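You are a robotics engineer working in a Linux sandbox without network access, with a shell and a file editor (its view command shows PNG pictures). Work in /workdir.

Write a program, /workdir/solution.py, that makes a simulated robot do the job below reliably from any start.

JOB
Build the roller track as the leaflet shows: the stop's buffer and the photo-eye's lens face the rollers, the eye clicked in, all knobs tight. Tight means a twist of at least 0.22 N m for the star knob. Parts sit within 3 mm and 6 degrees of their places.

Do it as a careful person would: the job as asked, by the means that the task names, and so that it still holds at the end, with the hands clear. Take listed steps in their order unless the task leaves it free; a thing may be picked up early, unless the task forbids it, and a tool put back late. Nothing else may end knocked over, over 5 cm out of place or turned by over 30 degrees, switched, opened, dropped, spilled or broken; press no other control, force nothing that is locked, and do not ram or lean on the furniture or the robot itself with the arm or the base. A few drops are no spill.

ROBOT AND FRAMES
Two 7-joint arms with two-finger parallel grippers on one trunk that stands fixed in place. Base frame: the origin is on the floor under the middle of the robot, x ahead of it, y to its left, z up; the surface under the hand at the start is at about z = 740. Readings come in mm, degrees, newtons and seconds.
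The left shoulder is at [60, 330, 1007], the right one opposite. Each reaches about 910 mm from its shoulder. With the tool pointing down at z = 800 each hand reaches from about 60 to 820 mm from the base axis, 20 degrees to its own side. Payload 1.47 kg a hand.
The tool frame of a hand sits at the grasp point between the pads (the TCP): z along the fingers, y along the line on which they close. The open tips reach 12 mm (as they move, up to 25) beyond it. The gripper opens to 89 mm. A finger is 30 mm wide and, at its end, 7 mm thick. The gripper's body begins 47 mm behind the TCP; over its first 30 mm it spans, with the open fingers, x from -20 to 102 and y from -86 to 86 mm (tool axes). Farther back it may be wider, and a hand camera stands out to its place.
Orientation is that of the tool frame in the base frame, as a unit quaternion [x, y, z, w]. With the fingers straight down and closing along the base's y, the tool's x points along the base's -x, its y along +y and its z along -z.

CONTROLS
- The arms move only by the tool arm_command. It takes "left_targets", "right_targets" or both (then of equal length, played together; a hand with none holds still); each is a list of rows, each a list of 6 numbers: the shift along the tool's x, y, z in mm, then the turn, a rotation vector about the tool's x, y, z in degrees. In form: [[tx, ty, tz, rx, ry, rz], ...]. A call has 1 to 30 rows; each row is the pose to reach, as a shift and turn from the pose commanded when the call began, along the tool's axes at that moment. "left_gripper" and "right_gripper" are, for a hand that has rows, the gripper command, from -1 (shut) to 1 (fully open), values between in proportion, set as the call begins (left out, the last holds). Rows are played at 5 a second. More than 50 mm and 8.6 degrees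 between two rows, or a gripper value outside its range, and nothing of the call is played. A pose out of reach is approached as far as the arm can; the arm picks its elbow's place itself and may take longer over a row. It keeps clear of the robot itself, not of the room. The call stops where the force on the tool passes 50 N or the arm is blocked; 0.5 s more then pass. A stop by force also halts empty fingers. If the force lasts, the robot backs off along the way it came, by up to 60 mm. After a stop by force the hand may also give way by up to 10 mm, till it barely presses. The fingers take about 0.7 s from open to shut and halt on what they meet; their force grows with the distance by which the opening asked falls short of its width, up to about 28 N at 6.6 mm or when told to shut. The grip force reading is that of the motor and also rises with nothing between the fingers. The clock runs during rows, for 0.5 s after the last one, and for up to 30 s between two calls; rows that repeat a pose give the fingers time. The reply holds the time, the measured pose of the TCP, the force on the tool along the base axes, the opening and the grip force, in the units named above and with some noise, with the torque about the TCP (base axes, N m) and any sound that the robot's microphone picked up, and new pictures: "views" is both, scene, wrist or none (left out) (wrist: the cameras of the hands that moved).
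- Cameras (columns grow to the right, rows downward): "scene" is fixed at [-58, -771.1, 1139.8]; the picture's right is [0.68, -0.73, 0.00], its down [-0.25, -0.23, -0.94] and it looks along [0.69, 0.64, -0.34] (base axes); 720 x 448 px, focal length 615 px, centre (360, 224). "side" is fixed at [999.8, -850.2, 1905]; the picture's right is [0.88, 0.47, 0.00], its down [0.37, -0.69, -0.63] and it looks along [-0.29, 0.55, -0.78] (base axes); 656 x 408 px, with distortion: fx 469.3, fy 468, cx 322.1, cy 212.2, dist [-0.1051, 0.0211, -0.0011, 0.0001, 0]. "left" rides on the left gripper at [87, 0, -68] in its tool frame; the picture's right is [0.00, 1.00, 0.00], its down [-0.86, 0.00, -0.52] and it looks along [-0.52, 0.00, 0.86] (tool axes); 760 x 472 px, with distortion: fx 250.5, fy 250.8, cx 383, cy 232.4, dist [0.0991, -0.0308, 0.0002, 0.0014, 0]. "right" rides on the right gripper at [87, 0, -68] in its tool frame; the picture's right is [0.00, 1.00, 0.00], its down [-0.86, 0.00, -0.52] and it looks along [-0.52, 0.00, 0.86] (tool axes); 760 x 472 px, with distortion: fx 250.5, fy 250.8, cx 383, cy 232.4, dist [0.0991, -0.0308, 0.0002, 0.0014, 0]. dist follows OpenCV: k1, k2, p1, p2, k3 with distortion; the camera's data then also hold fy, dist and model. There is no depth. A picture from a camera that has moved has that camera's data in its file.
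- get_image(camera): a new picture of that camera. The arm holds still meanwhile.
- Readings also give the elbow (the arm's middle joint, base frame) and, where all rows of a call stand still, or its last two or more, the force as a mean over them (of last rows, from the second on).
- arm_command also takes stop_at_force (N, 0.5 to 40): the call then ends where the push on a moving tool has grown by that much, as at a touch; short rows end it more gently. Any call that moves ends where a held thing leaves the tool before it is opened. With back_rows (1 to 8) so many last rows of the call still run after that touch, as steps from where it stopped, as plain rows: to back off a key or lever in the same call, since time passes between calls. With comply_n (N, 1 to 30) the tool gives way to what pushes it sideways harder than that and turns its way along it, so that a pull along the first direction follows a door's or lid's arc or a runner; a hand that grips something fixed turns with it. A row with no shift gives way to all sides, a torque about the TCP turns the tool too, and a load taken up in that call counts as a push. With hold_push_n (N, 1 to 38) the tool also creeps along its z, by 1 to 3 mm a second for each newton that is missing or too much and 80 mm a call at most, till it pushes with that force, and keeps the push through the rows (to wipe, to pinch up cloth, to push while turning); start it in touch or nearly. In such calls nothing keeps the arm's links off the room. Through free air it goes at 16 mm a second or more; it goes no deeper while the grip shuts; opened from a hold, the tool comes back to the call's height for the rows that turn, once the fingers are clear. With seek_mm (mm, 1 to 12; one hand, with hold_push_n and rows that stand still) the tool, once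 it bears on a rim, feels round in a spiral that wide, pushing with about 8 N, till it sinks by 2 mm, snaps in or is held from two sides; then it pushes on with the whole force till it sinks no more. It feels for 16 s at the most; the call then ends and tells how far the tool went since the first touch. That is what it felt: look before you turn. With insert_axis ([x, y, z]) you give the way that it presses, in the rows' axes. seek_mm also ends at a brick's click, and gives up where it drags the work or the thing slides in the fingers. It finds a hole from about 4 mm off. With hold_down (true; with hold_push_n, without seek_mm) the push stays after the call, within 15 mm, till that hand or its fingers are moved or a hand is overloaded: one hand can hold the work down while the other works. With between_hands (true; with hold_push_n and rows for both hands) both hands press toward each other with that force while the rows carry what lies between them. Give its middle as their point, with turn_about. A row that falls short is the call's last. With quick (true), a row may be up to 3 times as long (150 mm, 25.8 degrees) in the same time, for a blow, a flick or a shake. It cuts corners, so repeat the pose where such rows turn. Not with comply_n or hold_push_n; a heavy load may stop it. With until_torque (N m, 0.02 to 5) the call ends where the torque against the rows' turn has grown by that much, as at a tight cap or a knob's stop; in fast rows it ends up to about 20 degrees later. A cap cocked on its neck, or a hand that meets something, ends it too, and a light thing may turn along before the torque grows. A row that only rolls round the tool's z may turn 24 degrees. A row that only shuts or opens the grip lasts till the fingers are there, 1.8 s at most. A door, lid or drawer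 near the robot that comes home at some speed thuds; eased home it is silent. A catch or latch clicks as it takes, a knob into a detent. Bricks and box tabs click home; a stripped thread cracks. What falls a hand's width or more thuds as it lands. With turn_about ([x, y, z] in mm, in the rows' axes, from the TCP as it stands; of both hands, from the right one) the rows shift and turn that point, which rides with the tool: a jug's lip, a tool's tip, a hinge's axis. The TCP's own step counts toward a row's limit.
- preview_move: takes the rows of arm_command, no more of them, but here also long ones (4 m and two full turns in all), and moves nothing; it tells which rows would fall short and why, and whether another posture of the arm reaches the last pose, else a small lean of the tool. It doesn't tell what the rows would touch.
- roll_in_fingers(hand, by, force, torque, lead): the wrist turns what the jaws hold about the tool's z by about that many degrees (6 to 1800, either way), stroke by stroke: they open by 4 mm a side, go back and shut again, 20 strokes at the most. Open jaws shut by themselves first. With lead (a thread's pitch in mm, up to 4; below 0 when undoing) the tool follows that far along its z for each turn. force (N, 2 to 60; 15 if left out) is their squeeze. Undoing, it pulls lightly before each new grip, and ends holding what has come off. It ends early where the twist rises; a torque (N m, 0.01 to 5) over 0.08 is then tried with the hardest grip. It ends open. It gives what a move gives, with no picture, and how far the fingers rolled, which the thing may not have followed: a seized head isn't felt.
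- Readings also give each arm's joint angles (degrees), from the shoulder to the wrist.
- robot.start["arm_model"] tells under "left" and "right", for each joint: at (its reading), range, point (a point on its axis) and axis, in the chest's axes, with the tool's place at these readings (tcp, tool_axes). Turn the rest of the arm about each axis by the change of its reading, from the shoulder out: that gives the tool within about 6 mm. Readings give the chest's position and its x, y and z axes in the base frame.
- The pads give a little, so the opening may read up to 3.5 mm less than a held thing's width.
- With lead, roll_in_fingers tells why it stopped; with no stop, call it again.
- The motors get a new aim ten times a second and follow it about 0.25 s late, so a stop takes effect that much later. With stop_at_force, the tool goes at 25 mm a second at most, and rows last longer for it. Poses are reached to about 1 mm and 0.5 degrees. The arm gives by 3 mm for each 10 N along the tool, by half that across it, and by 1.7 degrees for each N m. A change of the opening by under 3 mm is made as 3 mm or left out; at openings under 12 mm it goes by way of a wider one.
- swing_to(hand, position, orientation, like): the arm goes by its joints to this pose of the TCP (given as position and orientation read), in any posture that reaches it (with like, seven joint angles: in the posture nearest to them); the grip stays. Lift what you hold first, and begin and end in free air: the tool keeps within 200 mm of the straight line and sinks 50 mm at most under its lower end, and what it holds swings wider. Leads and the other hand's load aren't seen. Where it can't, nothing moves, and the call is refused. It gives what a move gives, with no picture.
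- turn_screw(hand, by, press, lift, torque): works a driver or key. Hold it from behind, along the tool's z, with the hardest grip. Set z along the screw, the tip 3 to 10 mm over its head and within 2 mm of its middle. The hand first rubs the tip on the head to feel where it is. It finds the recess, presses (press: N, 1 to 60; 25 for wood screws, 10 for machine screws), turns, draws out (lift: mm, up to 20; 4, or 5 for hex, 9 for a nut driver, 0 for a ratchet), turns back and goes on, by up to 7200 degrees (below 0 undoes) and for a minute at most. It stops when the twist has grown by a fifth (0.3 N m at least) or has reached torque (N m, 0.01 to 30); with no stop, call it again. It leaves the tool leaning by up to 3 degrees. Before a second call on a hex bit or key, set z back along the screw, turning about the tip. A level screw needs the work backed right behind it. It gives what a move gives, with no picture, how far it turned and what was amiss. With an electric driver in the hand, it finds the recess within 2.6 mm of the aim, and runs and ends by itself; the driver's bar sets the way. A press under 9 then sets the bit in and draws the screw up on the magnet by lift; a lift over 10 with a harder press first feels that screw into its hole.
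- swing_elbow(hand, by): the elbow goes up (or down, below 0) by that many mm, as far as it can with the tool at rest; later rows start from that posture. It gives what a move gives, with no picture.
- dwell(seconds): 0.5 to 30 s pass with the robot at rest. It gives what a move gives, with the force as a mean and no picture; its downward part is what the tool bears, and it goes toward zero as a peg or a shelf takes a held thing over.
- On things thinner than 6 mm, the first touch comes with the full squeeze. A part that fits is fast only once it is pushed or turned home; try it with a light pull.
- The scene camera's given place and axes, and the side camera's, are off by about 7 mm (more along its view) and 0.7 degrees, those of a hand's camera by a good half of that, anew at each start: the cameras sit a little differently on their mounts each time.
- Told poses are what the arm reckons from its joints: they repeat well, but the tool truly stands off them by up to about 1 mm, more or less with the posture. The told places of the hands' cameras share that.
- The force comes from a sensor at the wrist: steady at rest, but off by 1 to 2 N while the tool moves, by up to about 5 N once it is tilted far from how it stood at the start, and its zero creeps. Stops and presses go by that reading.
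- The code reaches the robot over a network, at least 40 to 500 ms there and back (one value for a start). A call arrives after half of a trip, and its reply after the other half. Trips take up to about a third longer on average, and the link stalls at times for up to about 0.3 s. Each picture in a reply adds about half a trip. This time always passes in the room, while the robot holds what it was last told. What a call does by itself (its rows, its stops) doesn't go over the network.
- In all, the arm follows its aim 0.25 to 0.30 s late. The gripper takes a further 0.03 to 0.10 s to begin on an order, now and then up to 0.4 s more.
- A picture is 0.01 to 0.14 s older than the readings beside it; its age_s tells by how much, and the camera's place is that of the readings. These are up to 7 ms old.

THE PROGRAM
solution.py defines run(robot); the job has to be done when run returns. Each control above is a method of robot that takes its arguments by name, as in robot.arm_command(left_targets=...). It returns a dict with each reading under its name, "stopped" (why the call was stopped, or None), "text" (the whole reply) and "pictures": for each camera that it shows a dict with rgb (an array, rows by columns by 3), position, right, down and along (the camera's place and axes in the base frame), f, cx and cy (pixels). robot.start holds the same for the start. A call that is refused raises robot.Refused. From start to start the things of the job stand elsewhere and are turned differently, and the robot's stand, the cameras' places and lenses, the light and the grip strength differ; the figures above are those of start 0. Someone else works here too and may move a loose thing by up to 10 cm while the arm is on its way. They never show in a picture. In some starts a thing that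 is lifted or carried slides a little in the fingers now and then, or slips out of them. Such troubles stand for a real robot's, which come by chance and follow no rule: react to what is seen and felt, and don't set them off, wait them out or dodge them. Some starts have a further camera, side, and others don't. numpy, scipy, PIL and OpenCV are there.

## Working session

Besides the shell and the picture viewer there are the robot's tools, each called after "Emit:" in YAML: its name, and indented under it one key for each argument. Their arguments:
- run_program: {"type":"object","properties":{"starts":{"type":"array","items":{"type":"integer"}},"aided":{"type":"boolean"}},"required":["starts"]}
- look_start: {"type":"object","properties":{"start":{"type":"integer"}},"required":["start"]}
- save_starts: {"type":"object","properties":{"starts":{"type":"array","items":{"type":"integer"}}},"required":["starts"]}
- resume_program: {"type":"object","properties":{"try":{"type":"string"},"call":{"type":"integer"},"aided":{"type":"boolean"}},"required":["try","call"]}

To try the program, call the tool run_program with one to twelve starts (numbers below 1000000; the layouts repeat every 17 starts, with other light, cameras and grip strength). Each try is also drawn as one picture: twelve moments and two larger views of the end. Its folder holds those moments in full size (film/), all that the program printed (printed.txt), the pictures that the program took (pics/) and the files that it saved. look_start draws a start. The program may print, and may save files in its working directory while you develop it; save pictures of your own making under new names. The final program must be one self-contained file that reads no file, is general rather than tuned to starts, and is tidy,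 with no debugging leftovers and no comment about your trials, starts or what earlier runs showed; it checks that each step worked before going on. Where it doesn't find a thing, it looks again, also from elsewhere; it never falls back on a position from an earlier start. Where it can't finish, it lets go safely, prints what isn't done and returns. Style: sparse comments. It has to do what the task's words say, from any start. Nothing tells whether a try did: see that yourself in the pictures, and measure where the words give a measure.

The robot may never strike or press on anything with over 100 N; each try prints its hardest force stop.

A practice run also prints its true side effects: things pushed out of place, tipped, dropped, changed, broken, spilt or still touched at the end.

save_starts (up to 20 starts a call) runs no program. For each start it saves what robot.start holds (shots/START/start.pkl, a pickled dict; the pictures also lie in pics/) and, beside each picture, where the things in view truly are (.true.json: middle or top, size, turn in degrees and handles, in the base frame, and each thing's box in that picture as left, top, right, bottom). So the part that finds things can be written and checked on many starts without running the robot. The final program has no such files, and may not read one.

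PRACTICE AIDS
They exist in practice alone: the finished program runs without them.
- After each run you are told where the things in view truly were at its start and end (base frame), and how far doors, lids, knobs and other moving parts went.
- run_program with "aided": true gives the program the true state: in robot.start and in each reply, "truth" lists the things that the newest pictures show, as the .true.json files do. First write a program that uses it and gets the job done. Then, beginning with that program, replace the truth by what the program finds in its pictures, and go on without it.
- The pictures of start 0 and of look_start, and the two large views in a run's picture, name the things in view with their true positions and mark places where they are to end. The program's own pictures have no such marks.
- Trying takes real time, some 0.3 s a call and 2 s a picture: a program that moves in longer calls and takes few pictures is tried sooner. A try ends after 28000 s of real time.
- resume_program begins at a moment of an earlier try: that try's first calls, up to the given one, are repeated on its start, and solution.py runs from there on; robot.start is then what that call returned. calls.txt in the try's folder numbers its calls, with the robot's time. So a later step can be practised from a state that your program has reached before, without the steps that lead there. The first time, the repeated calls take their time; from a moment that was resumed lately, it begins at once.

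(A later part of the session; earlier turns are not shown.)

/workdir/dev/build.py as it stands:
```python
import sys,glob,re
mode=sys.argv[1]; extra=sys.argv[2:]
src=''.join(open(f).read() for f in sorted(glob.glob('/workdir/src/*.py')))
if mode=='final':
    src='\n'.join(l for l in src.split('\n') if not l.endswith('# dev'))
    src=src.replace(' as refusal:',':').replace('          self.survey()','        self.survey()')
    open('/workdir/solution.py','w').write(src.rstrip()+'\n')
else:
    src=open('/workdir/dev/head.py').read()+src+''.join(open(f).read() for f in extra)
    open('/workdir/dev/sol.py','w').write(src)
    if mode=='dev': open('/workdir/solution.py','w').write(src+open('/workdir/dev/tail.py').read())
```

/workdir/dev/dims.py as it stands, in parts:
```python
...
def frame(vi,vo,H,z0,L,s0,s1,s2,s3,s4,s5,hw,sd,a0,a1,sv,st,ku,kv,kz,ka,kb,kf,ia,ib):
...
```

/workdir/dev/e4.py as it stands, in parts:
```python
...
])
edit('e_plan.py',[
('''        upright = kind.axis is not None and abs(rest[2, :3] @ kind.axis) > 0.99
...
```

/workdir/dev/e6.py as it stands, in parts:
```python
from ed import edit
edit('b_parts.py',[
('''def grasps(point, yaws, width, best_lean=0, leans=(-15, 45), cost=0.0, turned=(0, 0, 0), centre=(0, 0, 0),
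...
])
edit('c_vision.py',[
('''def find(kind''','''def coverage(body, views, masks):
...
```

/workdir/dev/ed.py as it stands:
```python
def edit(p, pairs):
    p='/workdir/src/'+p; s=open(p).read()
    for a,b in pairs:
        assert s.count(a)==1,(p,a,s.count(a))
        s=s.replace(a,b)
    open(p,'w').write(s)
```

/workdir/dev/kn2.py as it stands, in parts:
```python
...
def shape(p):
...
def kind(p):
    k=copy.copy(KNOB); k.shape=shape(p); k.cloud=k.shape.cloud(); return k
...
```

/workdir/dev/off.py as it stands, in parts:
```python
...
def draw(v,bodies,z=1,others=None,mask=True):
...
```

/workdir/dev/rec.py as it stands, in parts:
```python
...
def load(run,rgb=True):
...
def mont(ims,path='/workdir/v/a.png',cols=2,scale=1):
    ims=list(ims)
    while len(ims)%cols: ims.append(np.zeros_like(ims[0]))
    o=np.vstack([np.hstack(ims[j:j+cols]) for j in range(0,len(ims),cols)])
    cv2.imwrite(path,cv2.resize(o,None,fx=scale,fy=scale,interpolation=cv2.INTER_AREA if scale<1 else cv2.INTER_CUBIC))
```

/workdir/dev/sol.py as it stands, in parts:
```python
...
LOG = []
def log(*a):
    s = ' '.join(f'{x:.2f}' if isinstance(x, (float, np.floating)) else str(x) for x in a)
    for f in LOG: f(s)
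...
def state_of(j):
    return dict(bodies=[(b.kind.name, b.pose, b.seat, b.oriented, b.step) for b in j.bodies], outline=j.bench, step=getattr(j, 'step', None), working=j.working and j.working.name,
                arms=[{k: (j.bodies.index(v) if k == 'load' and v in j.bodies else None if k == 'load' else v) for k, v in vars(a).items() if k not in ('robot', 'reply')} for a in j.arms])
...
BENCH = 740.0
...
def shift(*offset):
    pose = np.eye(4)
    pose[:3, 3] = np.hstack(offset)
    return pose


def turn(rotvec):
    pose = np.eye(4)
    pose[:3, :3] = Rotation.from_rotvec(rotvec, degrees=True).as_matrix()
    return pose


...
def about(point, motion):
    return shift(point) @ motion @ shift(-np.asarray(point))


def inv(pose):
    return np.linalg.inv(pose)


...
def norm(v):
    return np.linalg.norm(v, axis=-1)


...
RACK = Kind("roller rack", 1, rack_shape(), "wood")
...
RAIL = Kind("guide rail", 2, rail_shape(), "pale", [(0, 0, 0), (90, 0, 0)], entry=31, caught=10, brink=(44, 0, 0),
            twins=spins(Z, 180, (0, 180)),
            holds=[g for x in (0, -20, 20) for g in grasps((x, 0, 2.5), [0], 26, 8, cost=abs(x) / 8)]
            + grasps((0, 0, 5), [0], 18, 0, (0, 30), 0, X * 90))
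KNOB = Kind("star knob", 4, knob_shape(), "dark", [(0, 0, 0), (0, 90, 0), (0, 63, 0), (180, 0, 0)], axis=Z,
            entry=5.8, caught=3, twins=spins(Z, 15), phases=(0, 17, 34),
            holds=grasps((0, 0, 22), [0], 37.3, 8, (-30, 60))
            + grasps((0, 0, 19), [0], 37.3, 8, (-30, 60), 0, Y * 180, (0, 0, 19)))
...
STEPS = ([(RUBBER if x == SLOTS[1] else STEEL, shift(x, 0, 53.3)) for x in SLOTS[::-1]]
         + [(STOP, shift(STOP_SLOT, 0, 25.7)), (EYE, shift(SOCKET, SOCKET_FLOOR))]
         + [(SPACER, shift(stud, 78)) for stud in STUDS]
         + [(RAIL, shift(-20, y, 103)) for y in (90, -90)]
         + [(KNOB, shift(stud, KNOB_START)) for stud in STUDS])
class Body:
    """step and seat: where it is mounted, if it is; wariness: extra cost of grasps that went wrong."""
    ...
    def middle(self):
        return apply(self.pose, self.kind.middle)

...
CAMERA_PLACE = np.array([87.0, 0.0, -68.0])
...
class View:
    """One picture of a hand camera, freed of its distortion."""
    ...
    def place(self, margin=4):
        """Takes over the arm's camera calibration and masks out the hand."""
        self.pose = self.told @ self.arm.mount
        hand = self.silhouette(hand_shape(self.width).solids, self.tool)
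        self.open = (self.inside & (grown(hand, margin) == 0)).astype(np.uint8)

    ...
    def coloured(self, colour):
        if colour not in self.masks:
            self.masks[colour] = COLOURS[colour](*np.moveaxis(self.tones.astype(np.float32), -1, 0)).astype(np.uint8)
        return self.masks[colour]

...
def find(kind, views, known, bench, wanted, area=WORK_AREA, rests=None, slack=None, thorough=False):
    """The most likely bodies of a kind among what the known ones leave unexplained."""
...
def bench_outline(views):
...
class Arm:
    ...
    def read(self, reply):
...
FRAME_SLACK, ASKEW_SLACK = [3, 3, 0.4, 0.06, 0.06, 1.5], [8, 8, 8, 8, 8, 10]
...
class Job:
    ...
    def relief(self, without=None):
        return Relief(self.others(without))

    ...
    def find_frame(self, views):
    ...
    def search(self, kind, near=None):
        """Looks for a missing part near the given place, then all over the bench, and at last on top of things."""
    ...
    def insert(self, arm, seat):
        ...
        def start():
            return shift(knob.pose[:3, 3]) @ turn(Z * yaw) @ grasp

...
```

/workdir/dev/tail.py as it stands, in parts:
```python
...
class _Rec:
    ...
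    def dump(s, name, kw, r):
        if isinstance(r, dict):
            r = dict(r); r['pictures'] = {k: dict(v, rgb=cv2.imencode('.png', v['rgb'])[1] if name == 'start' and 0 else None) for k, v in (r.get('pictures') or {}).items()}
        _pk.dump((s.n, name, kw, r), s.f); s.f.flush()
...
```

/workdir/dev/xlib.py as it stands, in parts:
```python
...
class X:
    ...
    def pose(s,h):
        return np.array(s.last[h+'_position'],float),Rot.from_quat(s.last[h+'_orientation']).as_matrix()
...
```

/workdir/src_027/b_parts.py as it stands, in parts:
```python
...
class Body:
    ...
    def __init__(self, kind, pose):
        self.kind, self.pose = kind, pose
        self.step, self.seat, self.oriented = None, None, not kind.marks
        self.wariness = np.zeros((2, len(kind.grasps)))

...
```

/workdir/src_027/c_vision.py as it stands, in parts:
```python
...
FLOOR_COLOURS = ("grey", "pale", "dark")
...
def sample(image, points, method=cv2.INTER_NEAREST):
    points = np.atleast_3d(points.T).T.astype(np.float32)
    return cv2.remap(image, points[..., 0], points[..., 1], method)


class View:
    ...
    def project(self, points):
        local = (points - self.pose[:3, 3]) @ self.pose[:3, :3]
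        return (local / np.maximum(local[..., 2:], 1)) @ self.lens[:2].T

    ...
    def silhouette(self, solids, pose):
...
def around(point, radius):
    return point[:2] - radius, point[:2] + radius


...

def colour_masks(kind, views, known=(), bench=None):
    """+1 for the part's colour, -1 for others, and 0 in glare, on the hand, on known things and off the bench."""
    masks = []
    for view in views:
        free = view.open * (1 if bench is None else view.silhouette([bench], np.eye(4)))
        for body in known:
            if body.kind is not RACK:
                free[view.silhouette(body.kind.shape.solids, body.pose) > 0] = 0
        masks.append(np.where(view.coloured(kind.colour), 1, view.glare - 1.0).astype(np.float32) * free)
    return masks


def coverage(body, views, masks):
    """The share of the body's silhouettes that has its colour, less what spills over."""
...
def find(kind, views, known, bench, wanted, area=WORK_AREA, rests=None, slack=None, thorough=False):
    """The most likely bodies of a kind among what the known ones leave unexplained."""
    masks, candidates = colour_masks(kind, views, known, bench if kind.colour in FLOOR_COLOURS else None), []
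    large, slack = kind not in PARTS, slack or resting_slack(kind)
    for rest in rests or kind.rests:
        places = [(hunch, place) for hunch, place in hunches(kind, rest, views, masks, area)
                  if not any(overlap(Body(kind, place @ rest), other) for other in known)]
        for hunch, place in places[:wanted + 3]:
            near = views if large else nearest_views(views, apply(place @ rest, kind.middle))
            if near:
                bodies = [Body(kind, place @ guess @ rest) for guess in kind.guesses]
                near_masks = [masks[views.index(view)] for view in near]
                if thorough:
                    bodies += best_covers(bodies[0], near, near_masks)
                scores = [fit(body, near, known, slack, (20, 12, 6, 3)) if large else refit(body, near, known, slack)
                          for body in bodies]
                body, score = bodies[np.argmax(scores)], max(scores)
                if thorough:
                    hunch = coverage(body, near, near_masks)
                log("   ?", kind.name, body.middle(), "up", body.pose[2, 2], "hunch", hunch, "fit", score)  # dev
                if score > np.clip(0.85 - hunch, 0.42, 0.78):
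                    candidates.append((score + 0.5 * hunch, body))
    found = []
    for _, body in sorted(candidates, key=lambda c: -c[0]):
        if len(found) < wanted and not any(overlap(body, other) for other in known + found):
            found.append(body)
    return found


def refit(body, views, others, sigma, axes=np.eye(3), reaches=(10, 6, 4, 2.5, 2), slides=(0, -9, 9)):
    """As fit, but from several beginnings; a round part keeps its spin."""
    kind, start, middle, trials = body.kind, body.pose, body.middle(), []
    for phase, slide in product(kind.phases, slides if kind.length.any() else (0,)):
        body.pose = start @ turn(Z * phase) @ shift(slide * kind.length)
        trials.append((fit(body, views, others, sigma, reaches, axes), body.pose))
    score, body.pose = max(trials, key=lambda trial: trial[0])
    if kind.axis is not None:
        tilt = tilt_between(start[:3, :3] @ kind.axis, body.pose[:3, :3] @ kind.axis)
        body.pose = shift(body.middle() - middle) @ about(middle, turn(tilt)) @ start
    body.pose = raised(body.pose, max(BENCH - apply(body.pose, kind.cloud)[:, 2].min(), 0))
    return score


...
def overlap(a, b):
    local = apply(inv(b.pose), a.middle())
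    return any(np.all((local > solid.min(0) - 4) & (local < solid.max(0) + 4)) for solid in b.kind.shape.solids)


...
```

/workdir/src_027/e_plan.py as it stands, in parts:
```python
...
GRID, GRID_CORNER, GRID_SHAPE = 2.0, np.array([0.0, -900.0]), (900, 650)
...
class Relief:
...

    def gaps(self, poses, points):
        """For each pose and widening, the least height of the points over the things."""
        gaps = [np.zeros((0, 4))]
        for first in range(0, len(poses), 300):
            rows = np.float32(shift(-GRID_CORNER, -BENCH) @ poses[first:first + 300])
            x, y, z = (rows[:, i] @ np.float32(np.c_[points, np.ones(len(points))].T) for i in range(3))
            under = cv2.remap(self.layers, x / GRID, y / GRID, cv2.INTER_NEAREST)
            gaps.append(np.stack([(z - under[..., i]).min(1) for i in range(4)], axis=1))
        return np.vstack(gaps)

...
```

```bash
cd /workdir/dev; cat > fin.py <<'E'
"""views of a final-build run from its pics"""
from off import *
import json
S0=pickle.load(open('/workdir/shots/0/start.pkl','rb'))
class Rb: start=S0
def fin_views(run, lo, hi, arms):
    V=[]
    for f in sorted(glob.glob(f'/workdir/runs/{run}/pics/*.png'),key=lambda p:int(os.path.basename(p).split('_')[0])):
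        n,cam=os.path.basename(f)[:-4].split('_'); n=int(n)
        if cam not in arms or not lo<=n<=hi or not os.path.exists(f[:-4]+'.json'): continue
        p=json.load(open(f[:-4]+'.json')); p['rgb']=np.ascontiguousarray(cv2.imread(f)[...,::-1])
        a=arms[cam]; p0=S0['pictures'][cam]; a.read(S0)
        rel=a.pose[:3,:3].T@np.c_[p0['right'],p0['down'],p0['along']]
        R=np.c_[p['right'],p['down'],p['along']]@np.linalg.inv(rel)
        a.pose=np.eye(4); a.pose[:3,:3]=R; a.pose[:3,3]=np.array(p['position'])-R@CAMERA_PLACE; a.width=88.7
        v=View(a,p); v.n=n; V.append(v)
    return V
def job2020():
    j=Job(Rb); arms={a.name:a for a in j.arms}
    V=fin_views('027_start2020',1,36,arms); assert j.find_frame(V)
    j.bodies+=find(RACK,V,j.bodies,None,1); j.bench=bench_outline(V)
    for i,(k,s) in enumerate(STEPS[:12]):
        b=Body(k,j.frame.pose@s); b.seat,b.step=s,i; j.bodies.append(b)
    j.bodies+=find(KNOB,V,j.bodies,j.bench,4,rests=KNOB.rests[:1]); j.step=12
    W=fin_views('027_start2020',330,440,arms)
    for v in W: v.place()
    return j,W
if __name__=='__main__':
    j,W=job2020(); print(j.frame.pose[:3,3],[v.n for v in W])
    pickle.dump((state_of(j),),open('j2020.pkl','wb'))
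    ims=[]
    for v in W:
        if v.n in (337,339,342,356,358,374):
            im=draw(v,[],1); m=v.coloured('pale')>0; g=im.copy(); g[m]=(0,0,255); g[v.glare&~m]=(0,255,255); ims.append(g)
    mont(ims)
E
cd /workdir; python3 dev/build.py lib; cd dev; time python3 fin.py
```

```text
[640.8  108.59 740.  ] [337, 339, 342, 344, 347, 349, 354, 356, 358, 360, 362, 364, 366, 369, 372, 374, 376, 378, 381, 383, 385, 388, 390, 392, 395, 397, 399, 401, 403, 405, 408, 410, 414, 416, 419, 422, 424, 426, 428, 431, 433, 435, 437, 440]
real	0m12.807s
user	0m13.556s
sys	0m0.310s
```

View /workdir/v/a.png

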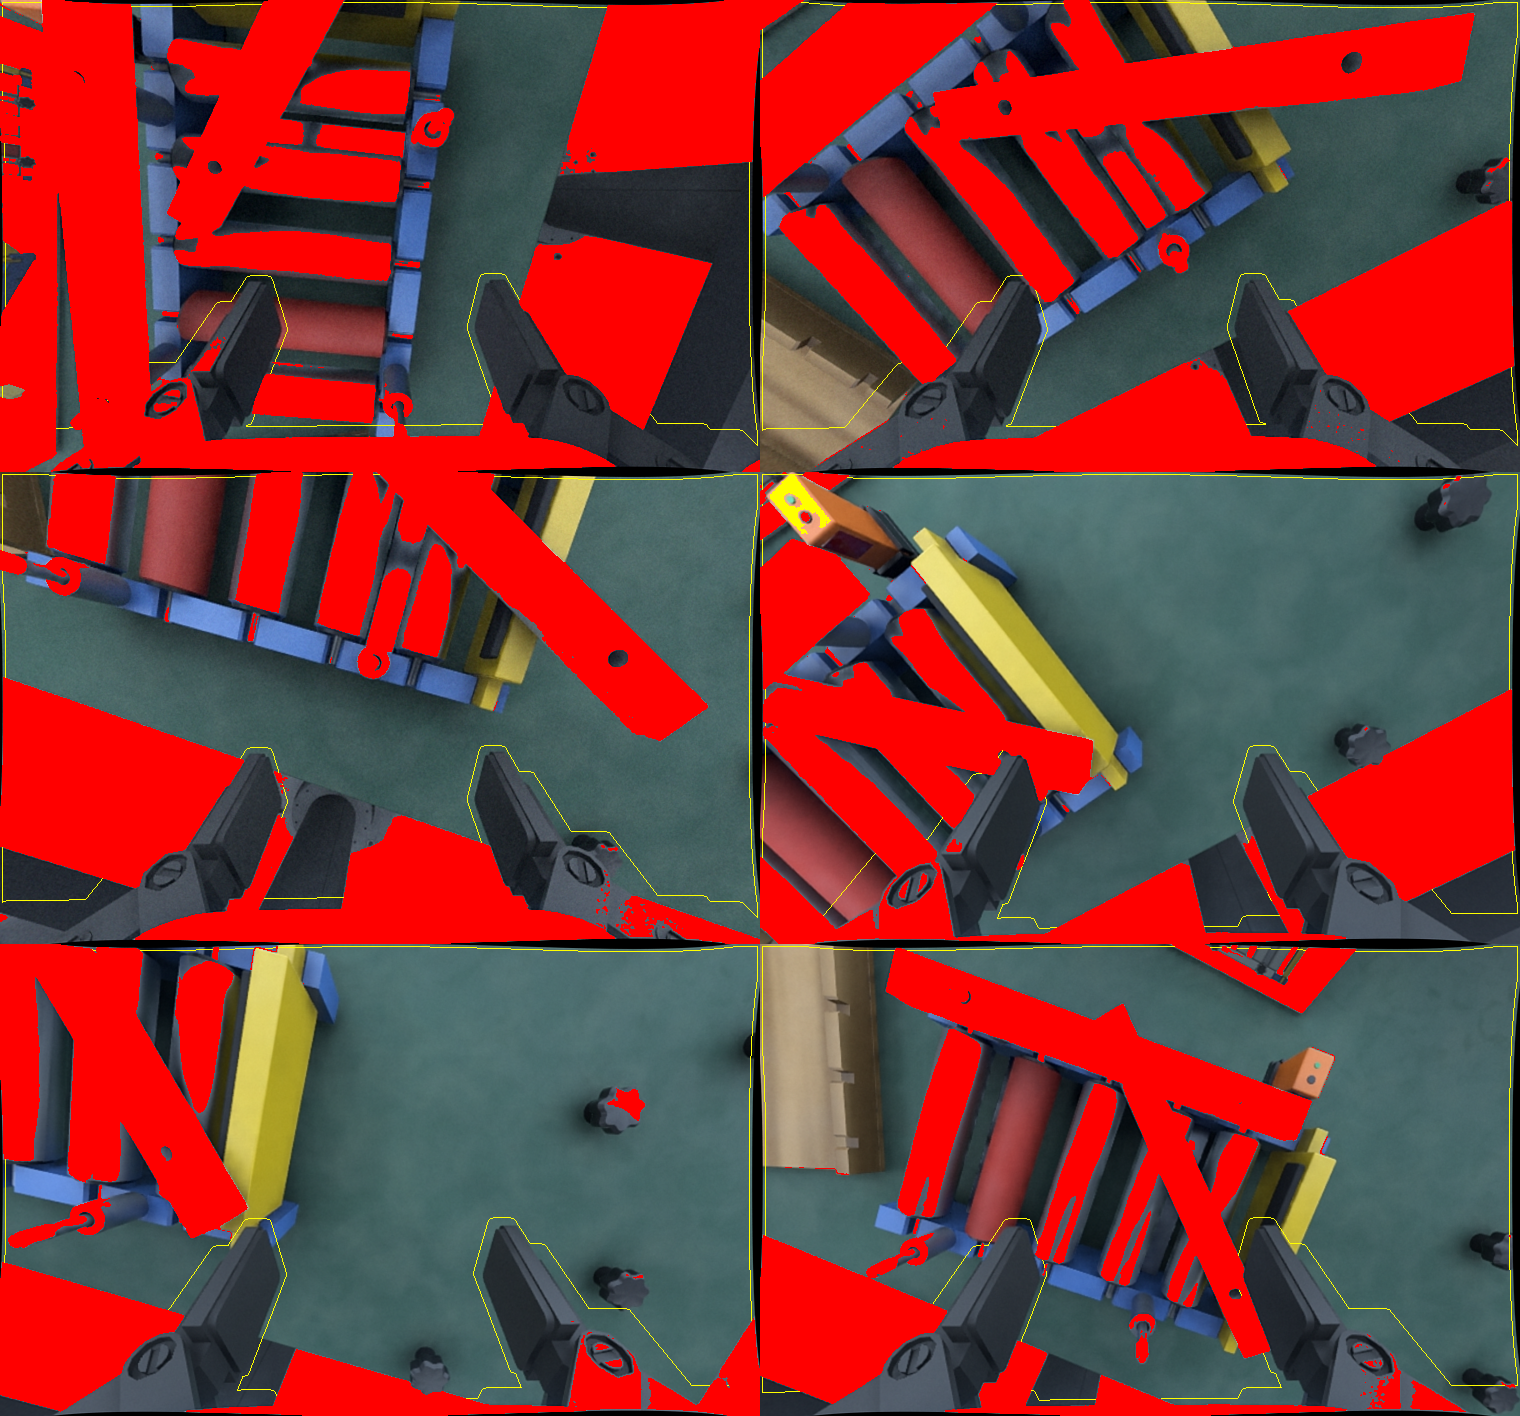

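```bash
cd /workdir; python3 - <<'E'
import sys; sys.path.insert(0,'/workdir/dev')
from ed import edit
edit('c_vision.py',[
('''def colour_masks(kind, views, known=(), bench=None):
    """+1 for the part's colour, -1 for others, and 0 in glare, on the hand, on known things and off the bench."""
    masks = []
    for view in views:
        free = view.open * (1 if bench is None else view.silhouette([bench], np.eye(4)))
        for body in known:
            if body.kind is not RACK:
                free[view.silhouette(body.kind.shape.solids, body.pose) > 0] = 0
        masks.append(np.where(view.coloured(kind.colour), 1, view.glare - 1.0).astype(np.float32) * free)
    return masks
''','''def colour_masks(kind, views, known=(), bench=None, on_top=False):
    """+1 for the part's colour, -1 for others, and 0 in glare, on the hand, on known things and off the bench.

    For a part on top of known things, only what they could show by themselves is left out."""
    masks, alike = [], FLOOR_COLOURS if kind.colour in FLOOR_COLOURS else (kind.colour,)
    for view in views:
        mask = np.where(view.coloured(kind.colour), 1, view.glare - 1.0).astype(np.float32) * view.open
        if bench is not None and kind.colour in FLOOR_COLOURS:
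            mask[(view.silhouette([bench], np.eye(4)) == 0) & (mask > -on_top - 0.5 if not on_top else mask > 0)] = 0
        for body in known:
            if body.kind.colour in alike if on_top else body.kind is not RACK:
                mask[(view.silhouette(body.kind.shape.solids, body.pose) > 0) & ((mask > 0) | (not on_top))] = 0
        masks.append(mask)
    return masks
'''.replace("(mask > -on_top - 0.5 if not on_top else mask > 0)","((mask > 0) | (not on_top))")),
('''    masks, candidates = colour_masks(kind, views, known, bench if kind.colour in FLOOR_COLOURS else None), []
''','''    masks, candidates = colour_masks(kind, views, known, bench), []
'''),
('''def refit(body, views''','''def perch_hunches(kind, views, masks, area, relief):
    """Poses at any height and tilt at which the colours suggest the part, from a random search."""
    random, count, kept, brood = np.random.default_rng(0), 30000, 250, 30
    points = kind.cloud[np.linspace(0, len(kind.cloud) - 1, 41).astype(int)] - kind.middle
    points = np.float32(points - np.clip(points, -2, 2))
    masks = [cv2.blur(mask, (3, 3)) for mask in masks]

    def rated(turns, places):
        cloud = points @ np.float32(turns.inv().as_matrix()) + np.float32(places[:, None])
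        on_bench, on_top = ((floor - cloud[..., 2]).max(1) for floor in (BENCH, relief.under(cloud)))
        rise = np.clip(0, on_bench, on_top)[:, None] * np.float32(Z)
        cloud += rise[:, None]
        return sum(sample(mask, view.project(cloud), cv2.INTER_LINEAR).sum(1)
                   for view, mask in zip(views, masks)), places + rise, cloud

    def turned(turns, angles):
        return Rotation.from_rotvec(angles, degrees=True) * turns

    turns = Rotation.from_matrix(np.array(kind.rests)[np.arange(count) % len(kind.rests), :3, :3])
    turns = turned(turned(turns, Z * random.uniform(0, 360, (count, 1))), random.normal(0, 12, (count, 3)))
    scores, places, clouds = rated(turns, random.uniform([*area[0], BENCH], [*area[1], BENCH + 150], (count, 3)))
    best = np.argsort(-scores)[:kept]
    for step in (14, 10, 7, 5, 3, 2):
        changes = random.normal(0, step, (2, kept * brood, 3)) * (np.arange(kept * brood) % brood > 0)[:, None]
        turns = turned(turns[best.repeat(brood)], np.degrees(changes[0] / norm(points).max()))
        scores, places, clouds = rated(turns, places[best.repeat(brood)] + changes[1])
        best = scores.reshape(kept, brood).argmax(1) + brood * np.arange(kept)
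    chosen = []
    for i in best[np.argsort(-scores[best])]:
        if scores[i] > 0.5 * scores.max() > 0 and all(cdist(clouds[i], clouds[k]).min(1).mean() > 4.5 for k in chosen):
            chosen.append(i)
    log("   ? perch", scores[chosen[:14]])  # dev
    return [shift(places[i]) @ turn(turns[i].as_rotvec(degrees=True)) @ shift(-kind.middle) for i in chosen[:14]]


def refit(body, views'''),
])
edit('e_plan.py',[('''    def gaps(self, poses, points):''','''    def under(self, points):
        return BENCH + sample(self.heights, (points[..., :2] - GRID_CORNER) / GRID)

    def gaps(self, poses, points):''')])
E
python3 dev/build.py lib; cd dev; cat > p1.py <<'E'
from fin import *
import time
LOG.append(print)
j,W=job2020(); ims=[]
for ns in ((337,339,342),(356,358,360),(372,374,376),):
    V=[v for v in W if v.n in ns]; area=around(np.array([660.,0]),260)
    for sl in (None,ASKEW_SLACK): print('old',[b.middle() for b in find(RAIL,V,j.bodies,j.bench,1,area,None,sl,True)])
    t=time.time(); masks=colour_masks(RAIL,V,j.bodies,j.bench,True)
    H=perch_hunches(RAIL,V,masks,area,j.relief()); print('t',time.time()-t); res=[]
    for P in H:
        b=Body(RAIL,P); m0=b.middle(); s=refit(b,V,j.bodies,ASKEW_SLACK); res.append((s,b))
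        print(m0,P[:3,0],P[2,2].round(2),'->',round(s,2),round(coverage(b,V,masks),2),b.middle(),b.pose[:3,0],b.pose[2,2].round(2))
    print('t',time.time()-t)
    b=max(res,key=lambda r:r[0])[1]; ims+=[draw(v,[b],1,j.bodies) for v in V[:2]]
mont(ims)
E
python3 p1.py 2>&1 | grep -v -E 'calibrated|^frame|\? (star|roller)'
```

```text
   ? guide rail [ 631.23 -134.5   749.  ] up 1.00 hunch 0.45 fit 0.21
   ? guide rail [ 615.91 -173.39  749.  ] up 1.00 hunch 0.28 fit 0.20
   ? guide rail [ 610.86 -186.38  749.  ] up 1.00 hunch 0.26 fit 0.17
   ? guide rail [ 605.36 -199.88  749.  ] up 1.00 hunch 0.25 fit 0.16
   ? guide rail [ 641.37 -110.23  753.01] up -0.00 hunch 0.48 fit 0.31
   ? guide rail [887.38 144.72 753.  ] up 0.00 hunch 0.61 fit 0.52
   ? guide rail [ 608.77 -192.47  753.  ] up -0.00 hunch 0.30 fit 0.24
   ? guide rail [ 614.81 -177.04  753.  ] up 0.00 hunch 0.31 fit 0.28
old [array([887.38, 144.72, 753.  ])]
   ? guide rail [ 633.27 -133.76  754.11] up 0.97 hunch 0.43 fit 0.27
   ? guide rail [ 613.32 -183.91  750.7 ] up 1.00 hunch 0.25 fit 0.18
   ? guide rail [ 612.62 -185.87  755.48] up 0.99 hunch 0.25 fit 0.17
   ? guide rail [ 598.28 -222.86  754.7 ] up 0.98 hunch 0.19 fit 0.17
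   ? guide rail [ 640.07 -117.42  756.96] up -0.00 hunch 0.41 fit 0.32
   ? guide rail [885.2  145.57 758.98] up 0.08 hunch 0.57 fit 0.57
   ? guide rail [ 605.84 -204.49  757.16] up 0.02 hunch 0.19 fit 0.29
   ? guide rail [ 614.93 -181.74  756.7 ] up 0.02 hunch 0.22 fit 0.30
old [array([885.2 , 145.57, 758.98])]
   ? perch [82.6  80.44 79.19 78.84 77.99 77.9  77.89 77.88 77.35 77.01 76.78 76.56 75.81 75.18]
t 0.634768009185791
[636.86 -91.19 776.33] [-0.32 -0.94 -0.09] -0.31 -> 0.32 0.51 [634.98 -97.98 772.37] [-0.32 -0.94 -0.08] -0.07
[634.38 -89.33 788.84] [-0.25 -0.94 -0.23] -0.21 -> 0.46 0.47 [638.79 -81.05 789.83] [-0.24 -0.94 -0.22] -0.44
[641.27 -84.92 780.92] [0.28 0.94 0.2 ] 0.05 -> 0.26 0.47 [642.69 -74.3  790.73] [0.24 0.93 0.27] 0.22
[640.48 -87.99 772.26] [-0.36 -0.93  0.02] -0.12 -> 0.32 0.52 [640.39 -89.41 768.13] [-0.37 -0.93  0.04] -0.06
[648.85 -84.23 761.28] [-0.38 -0.92  0.07] -0.21 -> 0.65 0.41 [654.91 -78.95 766.66] [-0.4  -0.91  0.08] -0.4
[643.35 -83.87 769.4 ] [ 0.4   0.91 -0.1 ] -0.09 -> 0.35 0.58 [645.06 -75.78 774.63] [ 0.42  0.89 -0.16] 0.08
[641.72 -90.1  770.87] [-0.34 -0.94 -0.06] 0.87 -> 0.24 0.56 [642.96 -80.13 773.11] [-0.34 -0.94 -0.06] 0.8
[648.43 -80.88 763.62] [-0.4  -0.91  0.09] 0.88 -> 0.28 0.52 [650.85 -69.43 770.26] [-0.42 -0.9   0.13] 0.94
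[625.52 -89.55 802.19] [0.21 0.94 0.26] 0.35 -> 0.35 0.44 [624.48 -97.57 796.73] [0.18 0.95 0.25] 0.38
[632.69 -81.94 795.76] [0.29 0.94 0.18] 0.97 -> 0.24 0.56 [628.55 -80.07 802.87] [0.26 0.94 0.23] 0.96
[632.13 -82.06 799.4 ] [0.2  0.92 0.34] -0.08 -> 0.27 0.55 [629.18 -80.38 801.96] [0.19 0.91 0.36] -0.14
[647.22 -82.17 764.85] [-0.4  -0.91  0.09] 0.37 -> 0.27 0.55 [642.92 -89.33 766.11] [-0.39 -0.92  0.07] 0.11
[654.35 -76.2  755.68] [ 0.37  0.93 -0.03] -0.06 -> 0.3 0.52 [649.99 -85.36 753.94] [ 0.36  0.93 -0.  ] 0.03
[636.82 -81.03 789.7 ] [0.26 0.94 0.22] -0.1 -> 0.24 0.55 [635.27 -81.55 788.32] [0.26 0.94 0.23] -0.09
t 3.9035842418670654
   ? guide rail [671.81 -22.74 749.  ] up 1.00 hunch -0.02 fit 0.10
   ? guide rail [546.47  63.44 749.  ] up 1.00 hunch -0.02 fit 0.20
   ? guide rail [424.49 -54.54 749.  ] up 1.00 hunch -0.15 fit 0.13
old []
   ? guide rail [670.15 -28.76 749.03] up 1.00 hunch -0.05 fit 0.02
   ? guide rail [539.76  68.6  750.51] up 1.00 hunch -0.01 fit 0.00
   ? guide rail [426.14 -56.11 753.97] up 1.00 hunch -0.10 fit 0.14
old []
   ? perch [25.19 24.25 21.36 21.02 20.67 19.85 15.9  15.33 15.23 15.08 14.57 14.46 14.09 14.04]
t 0.5616590976715088
[668.66  78.52 786.18] [-0.8  -0.58 -0.17] 0.14 -> 0.27 0.12 [663.07  71.52 784.79] [-0.8  -0.57 -0.17] 0.02
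[667.21  79.23 779.1 ] [-0.73 -0.68  0.01] 0.93 -> 0.25 0.05 [659.69  73.91 779.51] [-0.67 -0.74 -0.03] 0.94
[680.7   50.87 838.36] [-0.74 -0.64 -0.19] 0.95 -> 0.8 0.22 [673.53  51.72 824.68] [-0.64 -0.75  0.14] 0.98
[667.67  81.92 783.72] [-0.8  -0.56 -0.22] 0.96 -> 0.38 0.09 [675.11  85.69 787.7 ] [-0.78 -0.6  -0.18] 0.96
[674.74  59.42 829.31] [-0.7  -0.7  -0.11] 0.98 -> 0.8 0.22 [673.45  51.88 824.43] [-0.64 -0.75  0.14] 0.98
[667.29  77.48 783.54] [-0.66 -0.74  0.13] 0.05 -> 0.29 0.15 [657.07  64.   788.8 ] [-0.58 -0.78  0.23] 0.04
[729.26 152.09 760.71] [0.72 0.69 0.04] -0.57 -> 0.26 0.13 [721.95 146.62 762.13] [0.7  0.71 0.05] -0.55
[727.02 134.94 786.3 ] [-0.84 -0.49 -0.25] 0.49 -> 0.1 0.01 [725.28 136.96 789.47] [-0.84 -0.49 -0.25] 0.5
[685.7   92.34 787.98] [0.78 0.63 0.07] -0.07 -> 0.26 0.09 [680.81  84.18 786.23] [0.79 0.61 0.07] -0.03
[698.21  91.67 798.39] [-0.55 -0.76  0.36] 0.87 -> 0.46 0.15 [703.98  89.79 815.54] [-0.63 -0.76  0.16] 0.98
[723.09 140.47 756.51] [-0.82 -0.57 -0.03] 0.25 -> 0.08 0.08 [732.26 142.56 755.53] [-0.83 -0.56 -0.01] 0.17
[712.05 120.82 791.  ] [-0.7  -0.71  0.01] 0.3 -> 0.21 0.11 [698.73  98.44 804.82] [-0.61 -0.78  0.15] 0.26
[737.53 134.63 795.86] [-0.79 -0.58 -0.21] 0.86 -> 0.15 0.08 [747.89 134.99 794.34] [-0.82 -0.54 -0.2 ] 0.88
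[722.05 123.71 789.97] [-0.76 -0.64 -0.08] 0.86 -> 0.3 0.13 [711.45 121.9  791.45] [-0.75 -0.66 -0.1 ] 0.86
t 2.610194444656372
   ? guide rail [888.65 133.28 749.01] up 1.00 hunch 0.31 fit 0.42
   ? guide rail [889.04 179.52 749.01] up 1.00 hunch 0.21 fit 0.46
   ? guide rail [643.8   13.48 749.  ] up 1.00 hunch -0.01 fit 0.17
   ? guide rail [746.44  82.39 749.  ] up 1.00 hunch -0.02 fit 0.32
   ? guide rail [884.24 133.88 753.01] up 0.00 hunch 0.30 fit 0.45
   ? guide rail [876.82  99.44 753.  ] up 0.00 hunch -0.11 fit 0.26
   ? guide rail [883.56 167.58 753.01] up 0.00 hunch 0.15 fit 0.38
   ? guide rail [653.35 145.21 753.  ] up 0.00 hunch -0.06 fit 0.30
old []
   ? guide rail [884.99 133.73 755.26] up 1.00 hunch 0.33 fit 0.52
   ? guide rail [884.94 179.02 756.35] up 1.00 hunch 0.24 fit 0.59
   ? guide rail [642.11  13.43 753.54] up 1.00 hunch -0.01 fit 0.21
   ? guide rail [744.91  83.03 751.87] up 1.00 hunch -0.02 fit 0.27
   ? guide rail [884.17 134.25 756.51] up 0.54 hunch 0.05 fit 0.67
   ? guide rail [880.31  94.73 756.45] up 0.51 hunch 0.00 fit 0.39
   ? guide rail [873.91 172.72 766.75] up 0.46 hunch 0.28 fit 0.65
   ? guide rail [663.76 151.32 757.45] up 0.02 hunch -0.06 fit 0.45
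old [array([873.91, 172.72, 766.75])]
   ? perch [53.35 50.79 46.68 45.95 45.9  45.32 45.28 44.83 44.41 44.24 44.14 43.99 42.56 42.21]
t 0.601825475692749
[877.58 135.26 757.98] [-0.03 -1.    0.05] -0.59 -> 0.6 -0.09 [880.73 134.14 766.24] [ 0.03 -1.   -0.08] -0.6
[880.35 144.83 760.27] [ 0.02  1.   -0.06] 0.8 -> 0.53 0.29 [885.52 133.99 755.5 ] [0.01 1.   0.  ] 0.72
[864.62 131.09 790.73] [-0.16  0.94  0.3 ] 0.87 -> 0.56 0.12 [859.31 138.8  796.95] [-0.15  0.94  0.31] 0.83
[885.8  133.82 754.25] [ 0.03  1.   -0.01] -0.42 -> 0.57 0.31 [883.06 133.77 759.46] [-0.01  1.    0.04] -0.19
[881.7  145.34 759.84] [ 0.07  0.99 -0.09] 0.99 -> 0.55 0.31 [882.42 134.89 758.94] [ 0.02  1.   -0.01] 0.99
[883.76 146.72 757.41] [-0.01 -1.   -0.03] 0.7 -> 0.47 0.2 [885.63 133.23 758.52] [ 0.   -1.   -0.02] 0.66
[676.26  53.16 823.68] [ 0.66  0.75 -0.02] 0.08 -> 0.44 0.25 [675.79  45.69 823.78] [ 0.65  0.75 -0.11] 0.1
[875.44 135.95 768.91] [ 0.06 -0.99 -0.12] 0.48 -> 0.57 0.3 [881.38 134.05 760.59] [ 0.01 -1.   -0.05] 0.2
[880.54 151.55 760.34] [-0.05  0.99  0.09] 0.99 -> 0.55 0.25 [882.97 133.38 762.11] [-0.03  1.    0.08] 0.98
[880.38 147.02 760.39] [ 0.03 -1.   -0.06] 0.36 -> 0.58 0.32 [882.33 133.9  759.96] [ 0.01 -1.   -0.04] 0.18
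[877.22 145.81 760.67] [ 0.05  1.   -0.06] 0.2 -> 0.51 0.32 [876.52 135.49 762.83] [0.   1.   0.02] 0.23
[884.81 154.39 758.02] [-0.01  1.    0.08] 0.99 -> 0.48 0.14 [883.9  164.54 757.77] [-0.01  1.    0.03] 1.0
[886.7  142.27 752.17] [ 0.04 -1.   -0.01] 0.88 -> 0.56 0.19 [879.08 131.72 766.64] [ 0.04 -0.99 -0.09] 0.87
[884.67 141.44 755.89] [ 0.03 -1.   -0.05] 0.97 -> 0.58 0.3 [882.87 133.55 758.32] [ 0.01 -1.   -0.03] 0.99
t 3.7741856575012207
```

```bash
cd /workdir; python3 - <<'E'
import sys; sys.path.insert(0,'/workdir/dev')
from ed import edit
edit('c_vision.py',[
('''        on_bench, on_top = ((floor - cloud[..., 2]).max(1) for floor in (BENCH, relief.under(cloud)))
        rise = np.clip(0, on_bench, on_top)[:, None] * np.float32(Z)
        cloud += rise[:, None]
        return sum(sample(mask, view.project(cloud), cv2.INTER_LINEAR).sum(1)
                   for view, mask in zip(views, masks)), places + rise, cloud
''','''        tops = relief.under(cloud)
        rise = np.clip(0, *((floor - cloud[..., 2]).max(1) for floor in (BENCH, tops)))[:, None] * np.float32(Z)
        cloud += rise[:, None]
        seen = sum(sample(mask, view.project(cloud), cv2.INTER_LINEAR) / (1 + norm(cloud - view.pose[:3, 3]) / 100) ** 2
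                   for view, mask in zip(views, masks))
        return np.where(cloud[..., 2] > tops - 20, seen, np.minimum(seen, 0) - 0.02).sum(1), places + rise, cloud
'''),])
E
sed -i 's/    j.bodies+=find(RACK,V,j.bodies,None,1); j.bench=bench_outline(V)/    x,y=j.frame.pose[:2,3]; j.bodies+=find(LEAFLET,V,j.bodies,None,1,(np.array([x+100,y-400]),np.array([x+600,y+400])))\n&/' dev/fin.py
python3 dev/build.py lib; cd dev; python3 p1.py 2>&1 | grep -v -E 'calibrated|^frame|\? (star|roller|leaf)'
```

```text
   ? guide rail [ 631.23 -134.5   749.  ] up 1.00 hunch 0.45 fit 0.21
   ? guide rail [ 615.91 -173.39  749.  ] up 1.00 hunch 0.28 fit 0.20
   ? guide rail [ 610.86 -186.38  749.  ] up 1.00 hunch 0.26 fit 0.17
   ? guide rail [ 605.36 -199.88  749.  ] up 1.00 hunch 0.25 fit 0.16
   ? guide rail [ 641.37 -110.23  753.01] up -0.00 hunch 0.48 fit 0.31
   ? guide rail [ 608.77 -192.47  753.  ] up -0.00 hunch 0.30 fit 0.24
   ? guide rail [ 614.81 -177.04  753.  ] up 0.00 hunch 0.31 fit 0.28
   ? guide rail [ 627.06 -226.26  753.  ] up 0.00 hunch 0.26 fit 0.21
old []
   ? guide rail [ 633.27 -133.76  754.11] up 0.97 hunch 0.43 fit 0.27
   ? guide rail [ 613.32 -183.91  750.7 ] up 1.00 hunch 0.25 fit 0.18
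   ? guide rail [ 612.62 -185.87  755.48] up 0.99 hunch 0.25 fit 0.17
   ? guide rail [ 598.28 -222.86  754.7 ] up 0.98 hunch 0.19 fit 0.17
   ? guide rail [ 640.07 -117.42  756.96] up -0.00 hunch 0.41 fit 0.32
   ? guide rail [ 605.84 -204.49  757.16] up 0.02 hunch 0.19 fit 0.29
   ? guide rail [ 614.93 -181.74  756.7 ] up 0.02 hunch 0.22 fit 0.30
   ? guide rail [ 631.45 -217.01  756.56] up -0.00 hunch 0.14 fit 0.19
old []
   ? perch [7.88 7.8  7.79 7.7  7.68 7.56 7.55 7.52 7.45 7.44 7.41 7.41 7.37 7.36]
t 0.9779825210571289
[621.28 -68.64 828.8 ] [0.18 0.9  0.39] 0.52 -> 0.28 0.51 [623.93 -68.23 828.33] [0.18 0.91 0.38] 0.65
[ 610.64 -120.89  812.11] [-0.13 -0.87 -0.47] -0.14 -> 0.23 0.63 [ 607.98 -118.43  818.27] [-0.12 -0.86 -0.49] -0.14
[ 608.31 -122.53  806.3 ] [-0.15 -0.89 -0.43] -0.18 -> 0.27 0.69 [ 610.36 -121.83  812.51] [-0.13 -0.89 -0.44] -0.15
[620.28 -82.93 814.87] [-0.25 -0.92 -0.29] -0.29 -> 0.29 0.5 [620.51 -74.72 818.35] [-0.25 -0.92 -0.29] -0.41
[622.5  -81.77 814.5 ] [-0.25 -0.94 -0.25] 0.18 -> 0.28 0.59 [624.32 -73.47 818.49] [-0.24 -0.94 -0.26] 0.15
[ 606.55 -122.81  814.67] [0.11 0.87 0.48] 0.15 -> 0.3 0.64 [ 607.57 -114.76  816.48] [0.11 0.87 0.47] 0.13
[641.47 -17.79 828.41] [ 0.42  0.9  -0.12] 0.24 -> 0.56 0.53 [640.4   -6.51 831.8 ] [ 0.42  0.89 -0.16] 0.24
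[638.47 -24.37 834.26] [0.35 0.94 0.02] 0.28 -> 0.42 0.44 [632.67 -34.42 834.57] [0.32 0.94 0.07] 0.44
[639.47 -30.07 825.87] [-0.37 -0.93 -0.01] -0.11 -> 0.3 0.56 [641.93 -17.91 827.17] [-0.37 -0.93  0.01] 0.16
[ 609.42 -124.59  809.79] [0.14 0.89 0.44] 0.16 -> 0.24 0.62 [ 608.08 -121.91  817.68] [0.12 0.87 0.48] 0.17
[638.41 -27.14 833.16] [-0.35 -0.94 -0.02] -0.31 -> 0.44 0.43 [639.84 -19.76 831.39] [-0.34 -0.94 -0.02] -0.43
[ 604.04 -130.67  813.89] [-0.13 -0.86 -0.49] -0.26 -> 0.27 0.56 [ 602.04 -135.33  816.4 ] [-0.15 -0.87 -0.47] -0.28
[ 612.04 -117.32  808.44] [-0.16 -0.89 -0.42] 0.14 -> 0.26 0.65 [ 612.26 -107.73  815.92] [-0.14 -0.89 -0.43] 0.14
[620.88 -54.23 840.51] [0.23 0.93 0.28] 0.17 -> 0.32 0.48 [621.25 -54.4  834.98] [0.24 0.94 0.26] 0.13
t 4.619180202484131
   ? guide rail [671.81 -22.74 749.  ] up 1.00 hunch -0.02 fit 0.10
   ? guide rail [546.47  63.44 749.  ] up 1.00 hunch -0.02 fit 0.20
   ? guide rail [424.49 -54.54 749.  ] up 1.00 hunch -0.15 fit 0.13
old []
   ? guide rail [670.15 -28.76 749.03] up 1.00 hunch -0.05 fit 0.02
   ? guide rail [539.76  68.6  750.51] up 1.00 hunch -0.01 fit 0.00
   ? guide rail [426.14 -56.11 753.97] up 1.00 hunch -0.10 fit 0.14
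old []
   ? perch [2.3  2.01 1.44]
t 0.8153963088989258
[673.7   54.78 826.28] [ 0.7   0.71 -0.04] -0.28 -> 0.53 0.16 [672.24  52.28 827.15] [ 0.65  0.75 -0.13] -0.37
[685.04  39.54 853.66] [-0.79 -0.56 -0.26] 0.96 -> 0.52 0.13 [685.93  40.79 851.17] [-0.76 -0.63 -0.12] 0.99
[655.55  74.8  803.95] [-0.5  -0.85  0.19] 0.98 -> 0.26 0.03 [654.84  67.21 812.5 ] [-0.53 -0.84  0.13] 0.96
t 1.4643256664276123
   ? guide rail [643.8   13.48 749.  ] up 1.00 hunch -0.01 fit 0.17
   ? guide rail [746.44  82.39 749.  ] up 1.00 hunch -0.02 fit 0.32
   ? guide rail [647.35  53.19 749.  ] up 1.00 hunch -0.00 fit 0.17
   ? guide rail [650.69 146.58 749.01] up 1.00 hunch -0.07 fit 0.30
   ? guide rail [653.35 145.21 753.  ] up 0.00 hunch -0.06 fit 0.30
   ? guide rail [668.63 -37.67 753.  ] up -0.00 hunch -0.15 fit 0.12
   ? guide rail [623.42 -41.03 753.  ] up 0.00 hunch -0.22 fit 0.05
   ? guide rail [646.59  15.77 753.  ] up -0.00 hunch -0.00 fit 0.27
old []
   ? guide rail [642.11  13.43 753.54] up 1.00 hunch -0.01 fit 0.21
   ? guide rail [744.91  83.03 751.87] up 1.00 hunch -0.02 fit 0.27
   ? guide rail [657.82  59.4  773.2 ] up 0.98 hunch -0.05 fit 0.18
   ? guide rail [663.81 147.45 762.21] up 1.00 hunch -0.05 fit 0.37
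   ? guide rail [663.76 151.32 757.45] up 0.02 hunch -0.06 fit 0.45
   ? guide rail [667.52 -40.32 755.86] up -0.11 hunch -0.15 fit 0.25
   ? guide rail [639.47 -42.84 754.1 ] up -0.01 hunch -0.18 fit 0.05
   ? guide rail [654.16  16.48 765.1 ] up -0.05 hunch -0.01 fit 0.35
old []
   ? perch [4.22 4.05 2.58 2.57]
t 0.7601742744445801
[679.9   57.63 813.75] [ 0.65  0.74 -0.17] -0.05 -> 0.37 0.24 [676.89  54.84 799.72] [ 0.67  0.75 -0.03] 0.1
[678.27  58.56 808.94] [ 0.66  0.73 -0.18] -0.04 -> 0.37 0.22 [683.28  65.74 793.27] [ 0.65  0.75 -0.13] 0.06
[659.9   33.66 833.01] [-0.66 -0.74  0.13] 0.98 -> 0.56 0.32 [665.72  40.42 828.9 ] [-0.65 -0.75  0.13] 0.98
[626.15  -5.81 834.84] [-0.65 -0.76 -0.04] 0.14 -> 0.22 0.08 [625.74  -4.33 833.77] [-0.65 -0.76  0.06] 0.3
t 1.7102694511413574
```

```bash
cd /workdir; python3 - <<'E'
import sys,re; sys.path.insert(0,'/workdir/dev')
from ed import edit
s=open('src/c_vision.py').read()
a=s.index('def perch_hunches'); b=s.index('def refit(')
s=s[:a]+'''def perch_hunches(kind, views, masks, area, relief, random):
    """Poses on top of other things, in any tilt, at which the colours suggest the part."""
    count, kept, brood = 30000, 250, 30
    points = kind.cloud[np.linspace(0, len(kind.cloud) - 1, 41).astype(int)] - kind.middle
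    points, radius = np.float32(points - np.clip(points, -2, 2)), norm(points).max()
    masks = [cv2.blur(mask, (3, 3)) for mask in masks]

    def rated(turns, places):
        cloud = points @ np.float32(turns.inv().as_matrix()) + np.float32(places[:, None])
        tops = relief.under(cloud)
        rise = np.clip(0, *((floor - cloud[..., 2]).max(1) for floor in (BENCH, tops)))[:, None] * np.float32(Z)
        cloud += rise[:, None]
        seen = sum(sample(mask, view.project(cloud), cv2.INTER_LINEAR) / (1 + norm(cloud - view.pose[:3, 3]) / 100) ** 2
                   for view, mask in zip(views, masks))
        return np.where(cloud[..., 2] > tops - 20, seen, np.minimum(seen, 0) - 0.02).sum(1), places + rise, cloud

    def tilted(turns, angles):
        return turns * Rotation.from_rotvec(angles * (1 - kind.length), degrees=True)

    spots = random.uniform([*area[0], BENCH], [*area[1], BENCH + 150], (20 * count, 3))
    spots = spots[np.argsort((relief.under(spots) == BENCH)[0], kind="stable")[:count]]
    turns = (Rotation.from_rotvec(Z * random.uniform(0, 360, (count, 1)), degrees=True)
             * Rotation.from_matrix(random.choice(kind.rests, count)[:, :3, :3]))
    turns = tilted(turns, random.normal(0, 14, (count, 3)))
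    scores, places, clouds = rated(turns, spots + random.normal(0, radius / 3, (count, 3)))
    best = np.argsort(-scores)[:kept]
    for step in (14, 14, 10, 7, 5, 3):
        changes = random.normal(0, step, (2, kept * brood, 3)) * (np.arange(kept * brood) % brood > 0)[:, None]
        turns = tilted(turns[best.repeat(brood)], np.degrees(changes[0] / radius))
        scores, places, clouds = rated(turns, places[best.repeat(brood)] + changes[1])
        best = scores.reshape(kept, brood).argmax(1) + brood * np.arange(kept)
    chosen = []
    for i in best[np.argsort(-scores[best])]:
        if scores[i] > 0.4 * scores.max() > 0 and all(cdist(clouds[i], clouds[k]).min(1).mean() > 4.5 for k in chosen):
            chosen.append(i)
    log("   ? perch", scores[chosen[:20]])  # dev
    return [shift(places[i]) @ turn(turns[i].as_rotvec(degrees=True)) @ shift(-kind.middle) for i in chosen[:20]]


def find_perched(kind, views, known, bench, area, relief):
    """The most likely body of a kind among those that would lie on or against other things."""
    masks, random = colour_masks(kind, views, known, bench, on_top=True), np.random.default_rng(len(views))

    def fitted(pose):
        body = Body(kind, pose)
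        score = refit(body, views, known, ASKEW_SLACK, reaches=(16, 10, 6, 4, 2.5, 2), slides=(0,))
        body.merit = score + 0.5 * coverage(body, views, masks) - any(overlap(body, other) for other in known)
        log("   ? on top", kind.name, body.middle(), body.pose[2, :3], score, body.merit)  # dev
        return body

    def nudged(body):
        spread = np.where(kind.length == 0, 400 / np.ptp(kind.cloud, axis=0).max(), 14)
        nudge = shift(random.normal(0, 3 + 14 * kind.length)) @ turn(random.normal(0, spread))
        return body.pose @ about(kind.middle, nudge)

    bodies = [fitted(pose) for pose in perch_hunches(kind, views, masks, area, relief, random)]
    for kept in (5, 3, 2):
        bodies = sorted(bodies, key=lambda body: -body.merit)[:kept]
        bodies += [fitted(nudged(body)) for body in bodies * 4]
    return sorted(bodies, key=lambda body: -body.merit)[:1]


'''+s[b:]
open('src/c_vision.py','w').write(s)
edit('b_parts.py',[('''        self.step, self.seat, self.oriented = None, None, not kind.marks
''','''        self.step, self.seat, self.oriented, self.merit = None, None, not kind.marks, 0.0
''')])
E
python3 dev/build.py lib; cd dev; cat > p1.py <<'E'
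from fin import *
import time
L=[]; LOG.append(L.append)
j,W=job2020(); ims=[]
for ns in ((337,339,342),(356,358,360),(372,374,376),(364,366,369),(378,381,383,385),(388,390,392),(395,397,399,401)):
    V=[v for v in W if v.n in ns]; area=around(np.array([660.,0]),260)
    t=time.time(); L.clear(); B=find_perched(RAIL,V,j.bodies,j.bench,area,j.relief())
    print(ns,'t',round(time.time()-t,1),[(b.middle(),b.pose[:3,0],b.pose[2,2].round(2),round(b.merit,2)) for b in B], ' '.join(l.split()[-1] for l in L[1:]))
    ims+=[draw(v,B,1,j.bodies) for v in V[:3]]
mont(ims[:15],cols=3,scale=.66)
E
python3 p1.py 2>&1
```

```text
Traceback (most recent call last):
  File "/workdir/dev/p1.py", line 7, in <module>
    t=time.time(); L.clear(); B=find_perched(RAIL,V,j.bodies,j.bench,area,j.relief())
                                ~~~~~~~~~~~~^^^^^^^^^^^^^^^^^^^^^^^^^^^^^^^^^^^^^^^^^
  File "/workdir/dev/sol.py", line 871, in find_perched
    bodies = [fitted(pose) for pose in perch_hunches(kind, views, masks, area, relief, random)]
                                       ~~~~~~~~~~~~~^^^^^^^^^^^^^^^^^^^^^^^^^^^^^^^^^^^^^^^^^^
  File "/workdir/dev/sol.py", line 836, in perch_hunches
    spots = spots[np.argsort((relief.under(spots) == BENCH)[0], kind="stable")[:count]]
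                              ~~~~~~~~~~~~^^^^^^^
  File "/workdir/dev/sol.py", line 1174, in under
    return BENCH + sample(self.heights, (points[..., :2] - GRID_CORNER) / GRID)
                   ~~~~~~^^^^^^^^^^^^^^^^^^^^^^^^^^^^^^^^^^^^^^^^^^^^^^^^^^^^^^
  File "/workdir/dev/sol.py", line 508, in sample
    return cv2.remap(image, points[..., 0], points[..., 1], method)
           ~~~~~~~~~^^^^^^^^^^^^^^^^^^^^^^^^^^^^^^^^^^^^^^^^^^^^^^^
cv2.error: OpenCV(4.12.0) /io/opencv/modules/imgproc/src/imgwarp.cpp:1713: error: (-215:Assertion failed) dst.cols < SHRT_MAX && dst.rows < SHRT_MAX && src.cols < SHRT_MAX && src.rows < SHRT_MAX in function 'remap'
```

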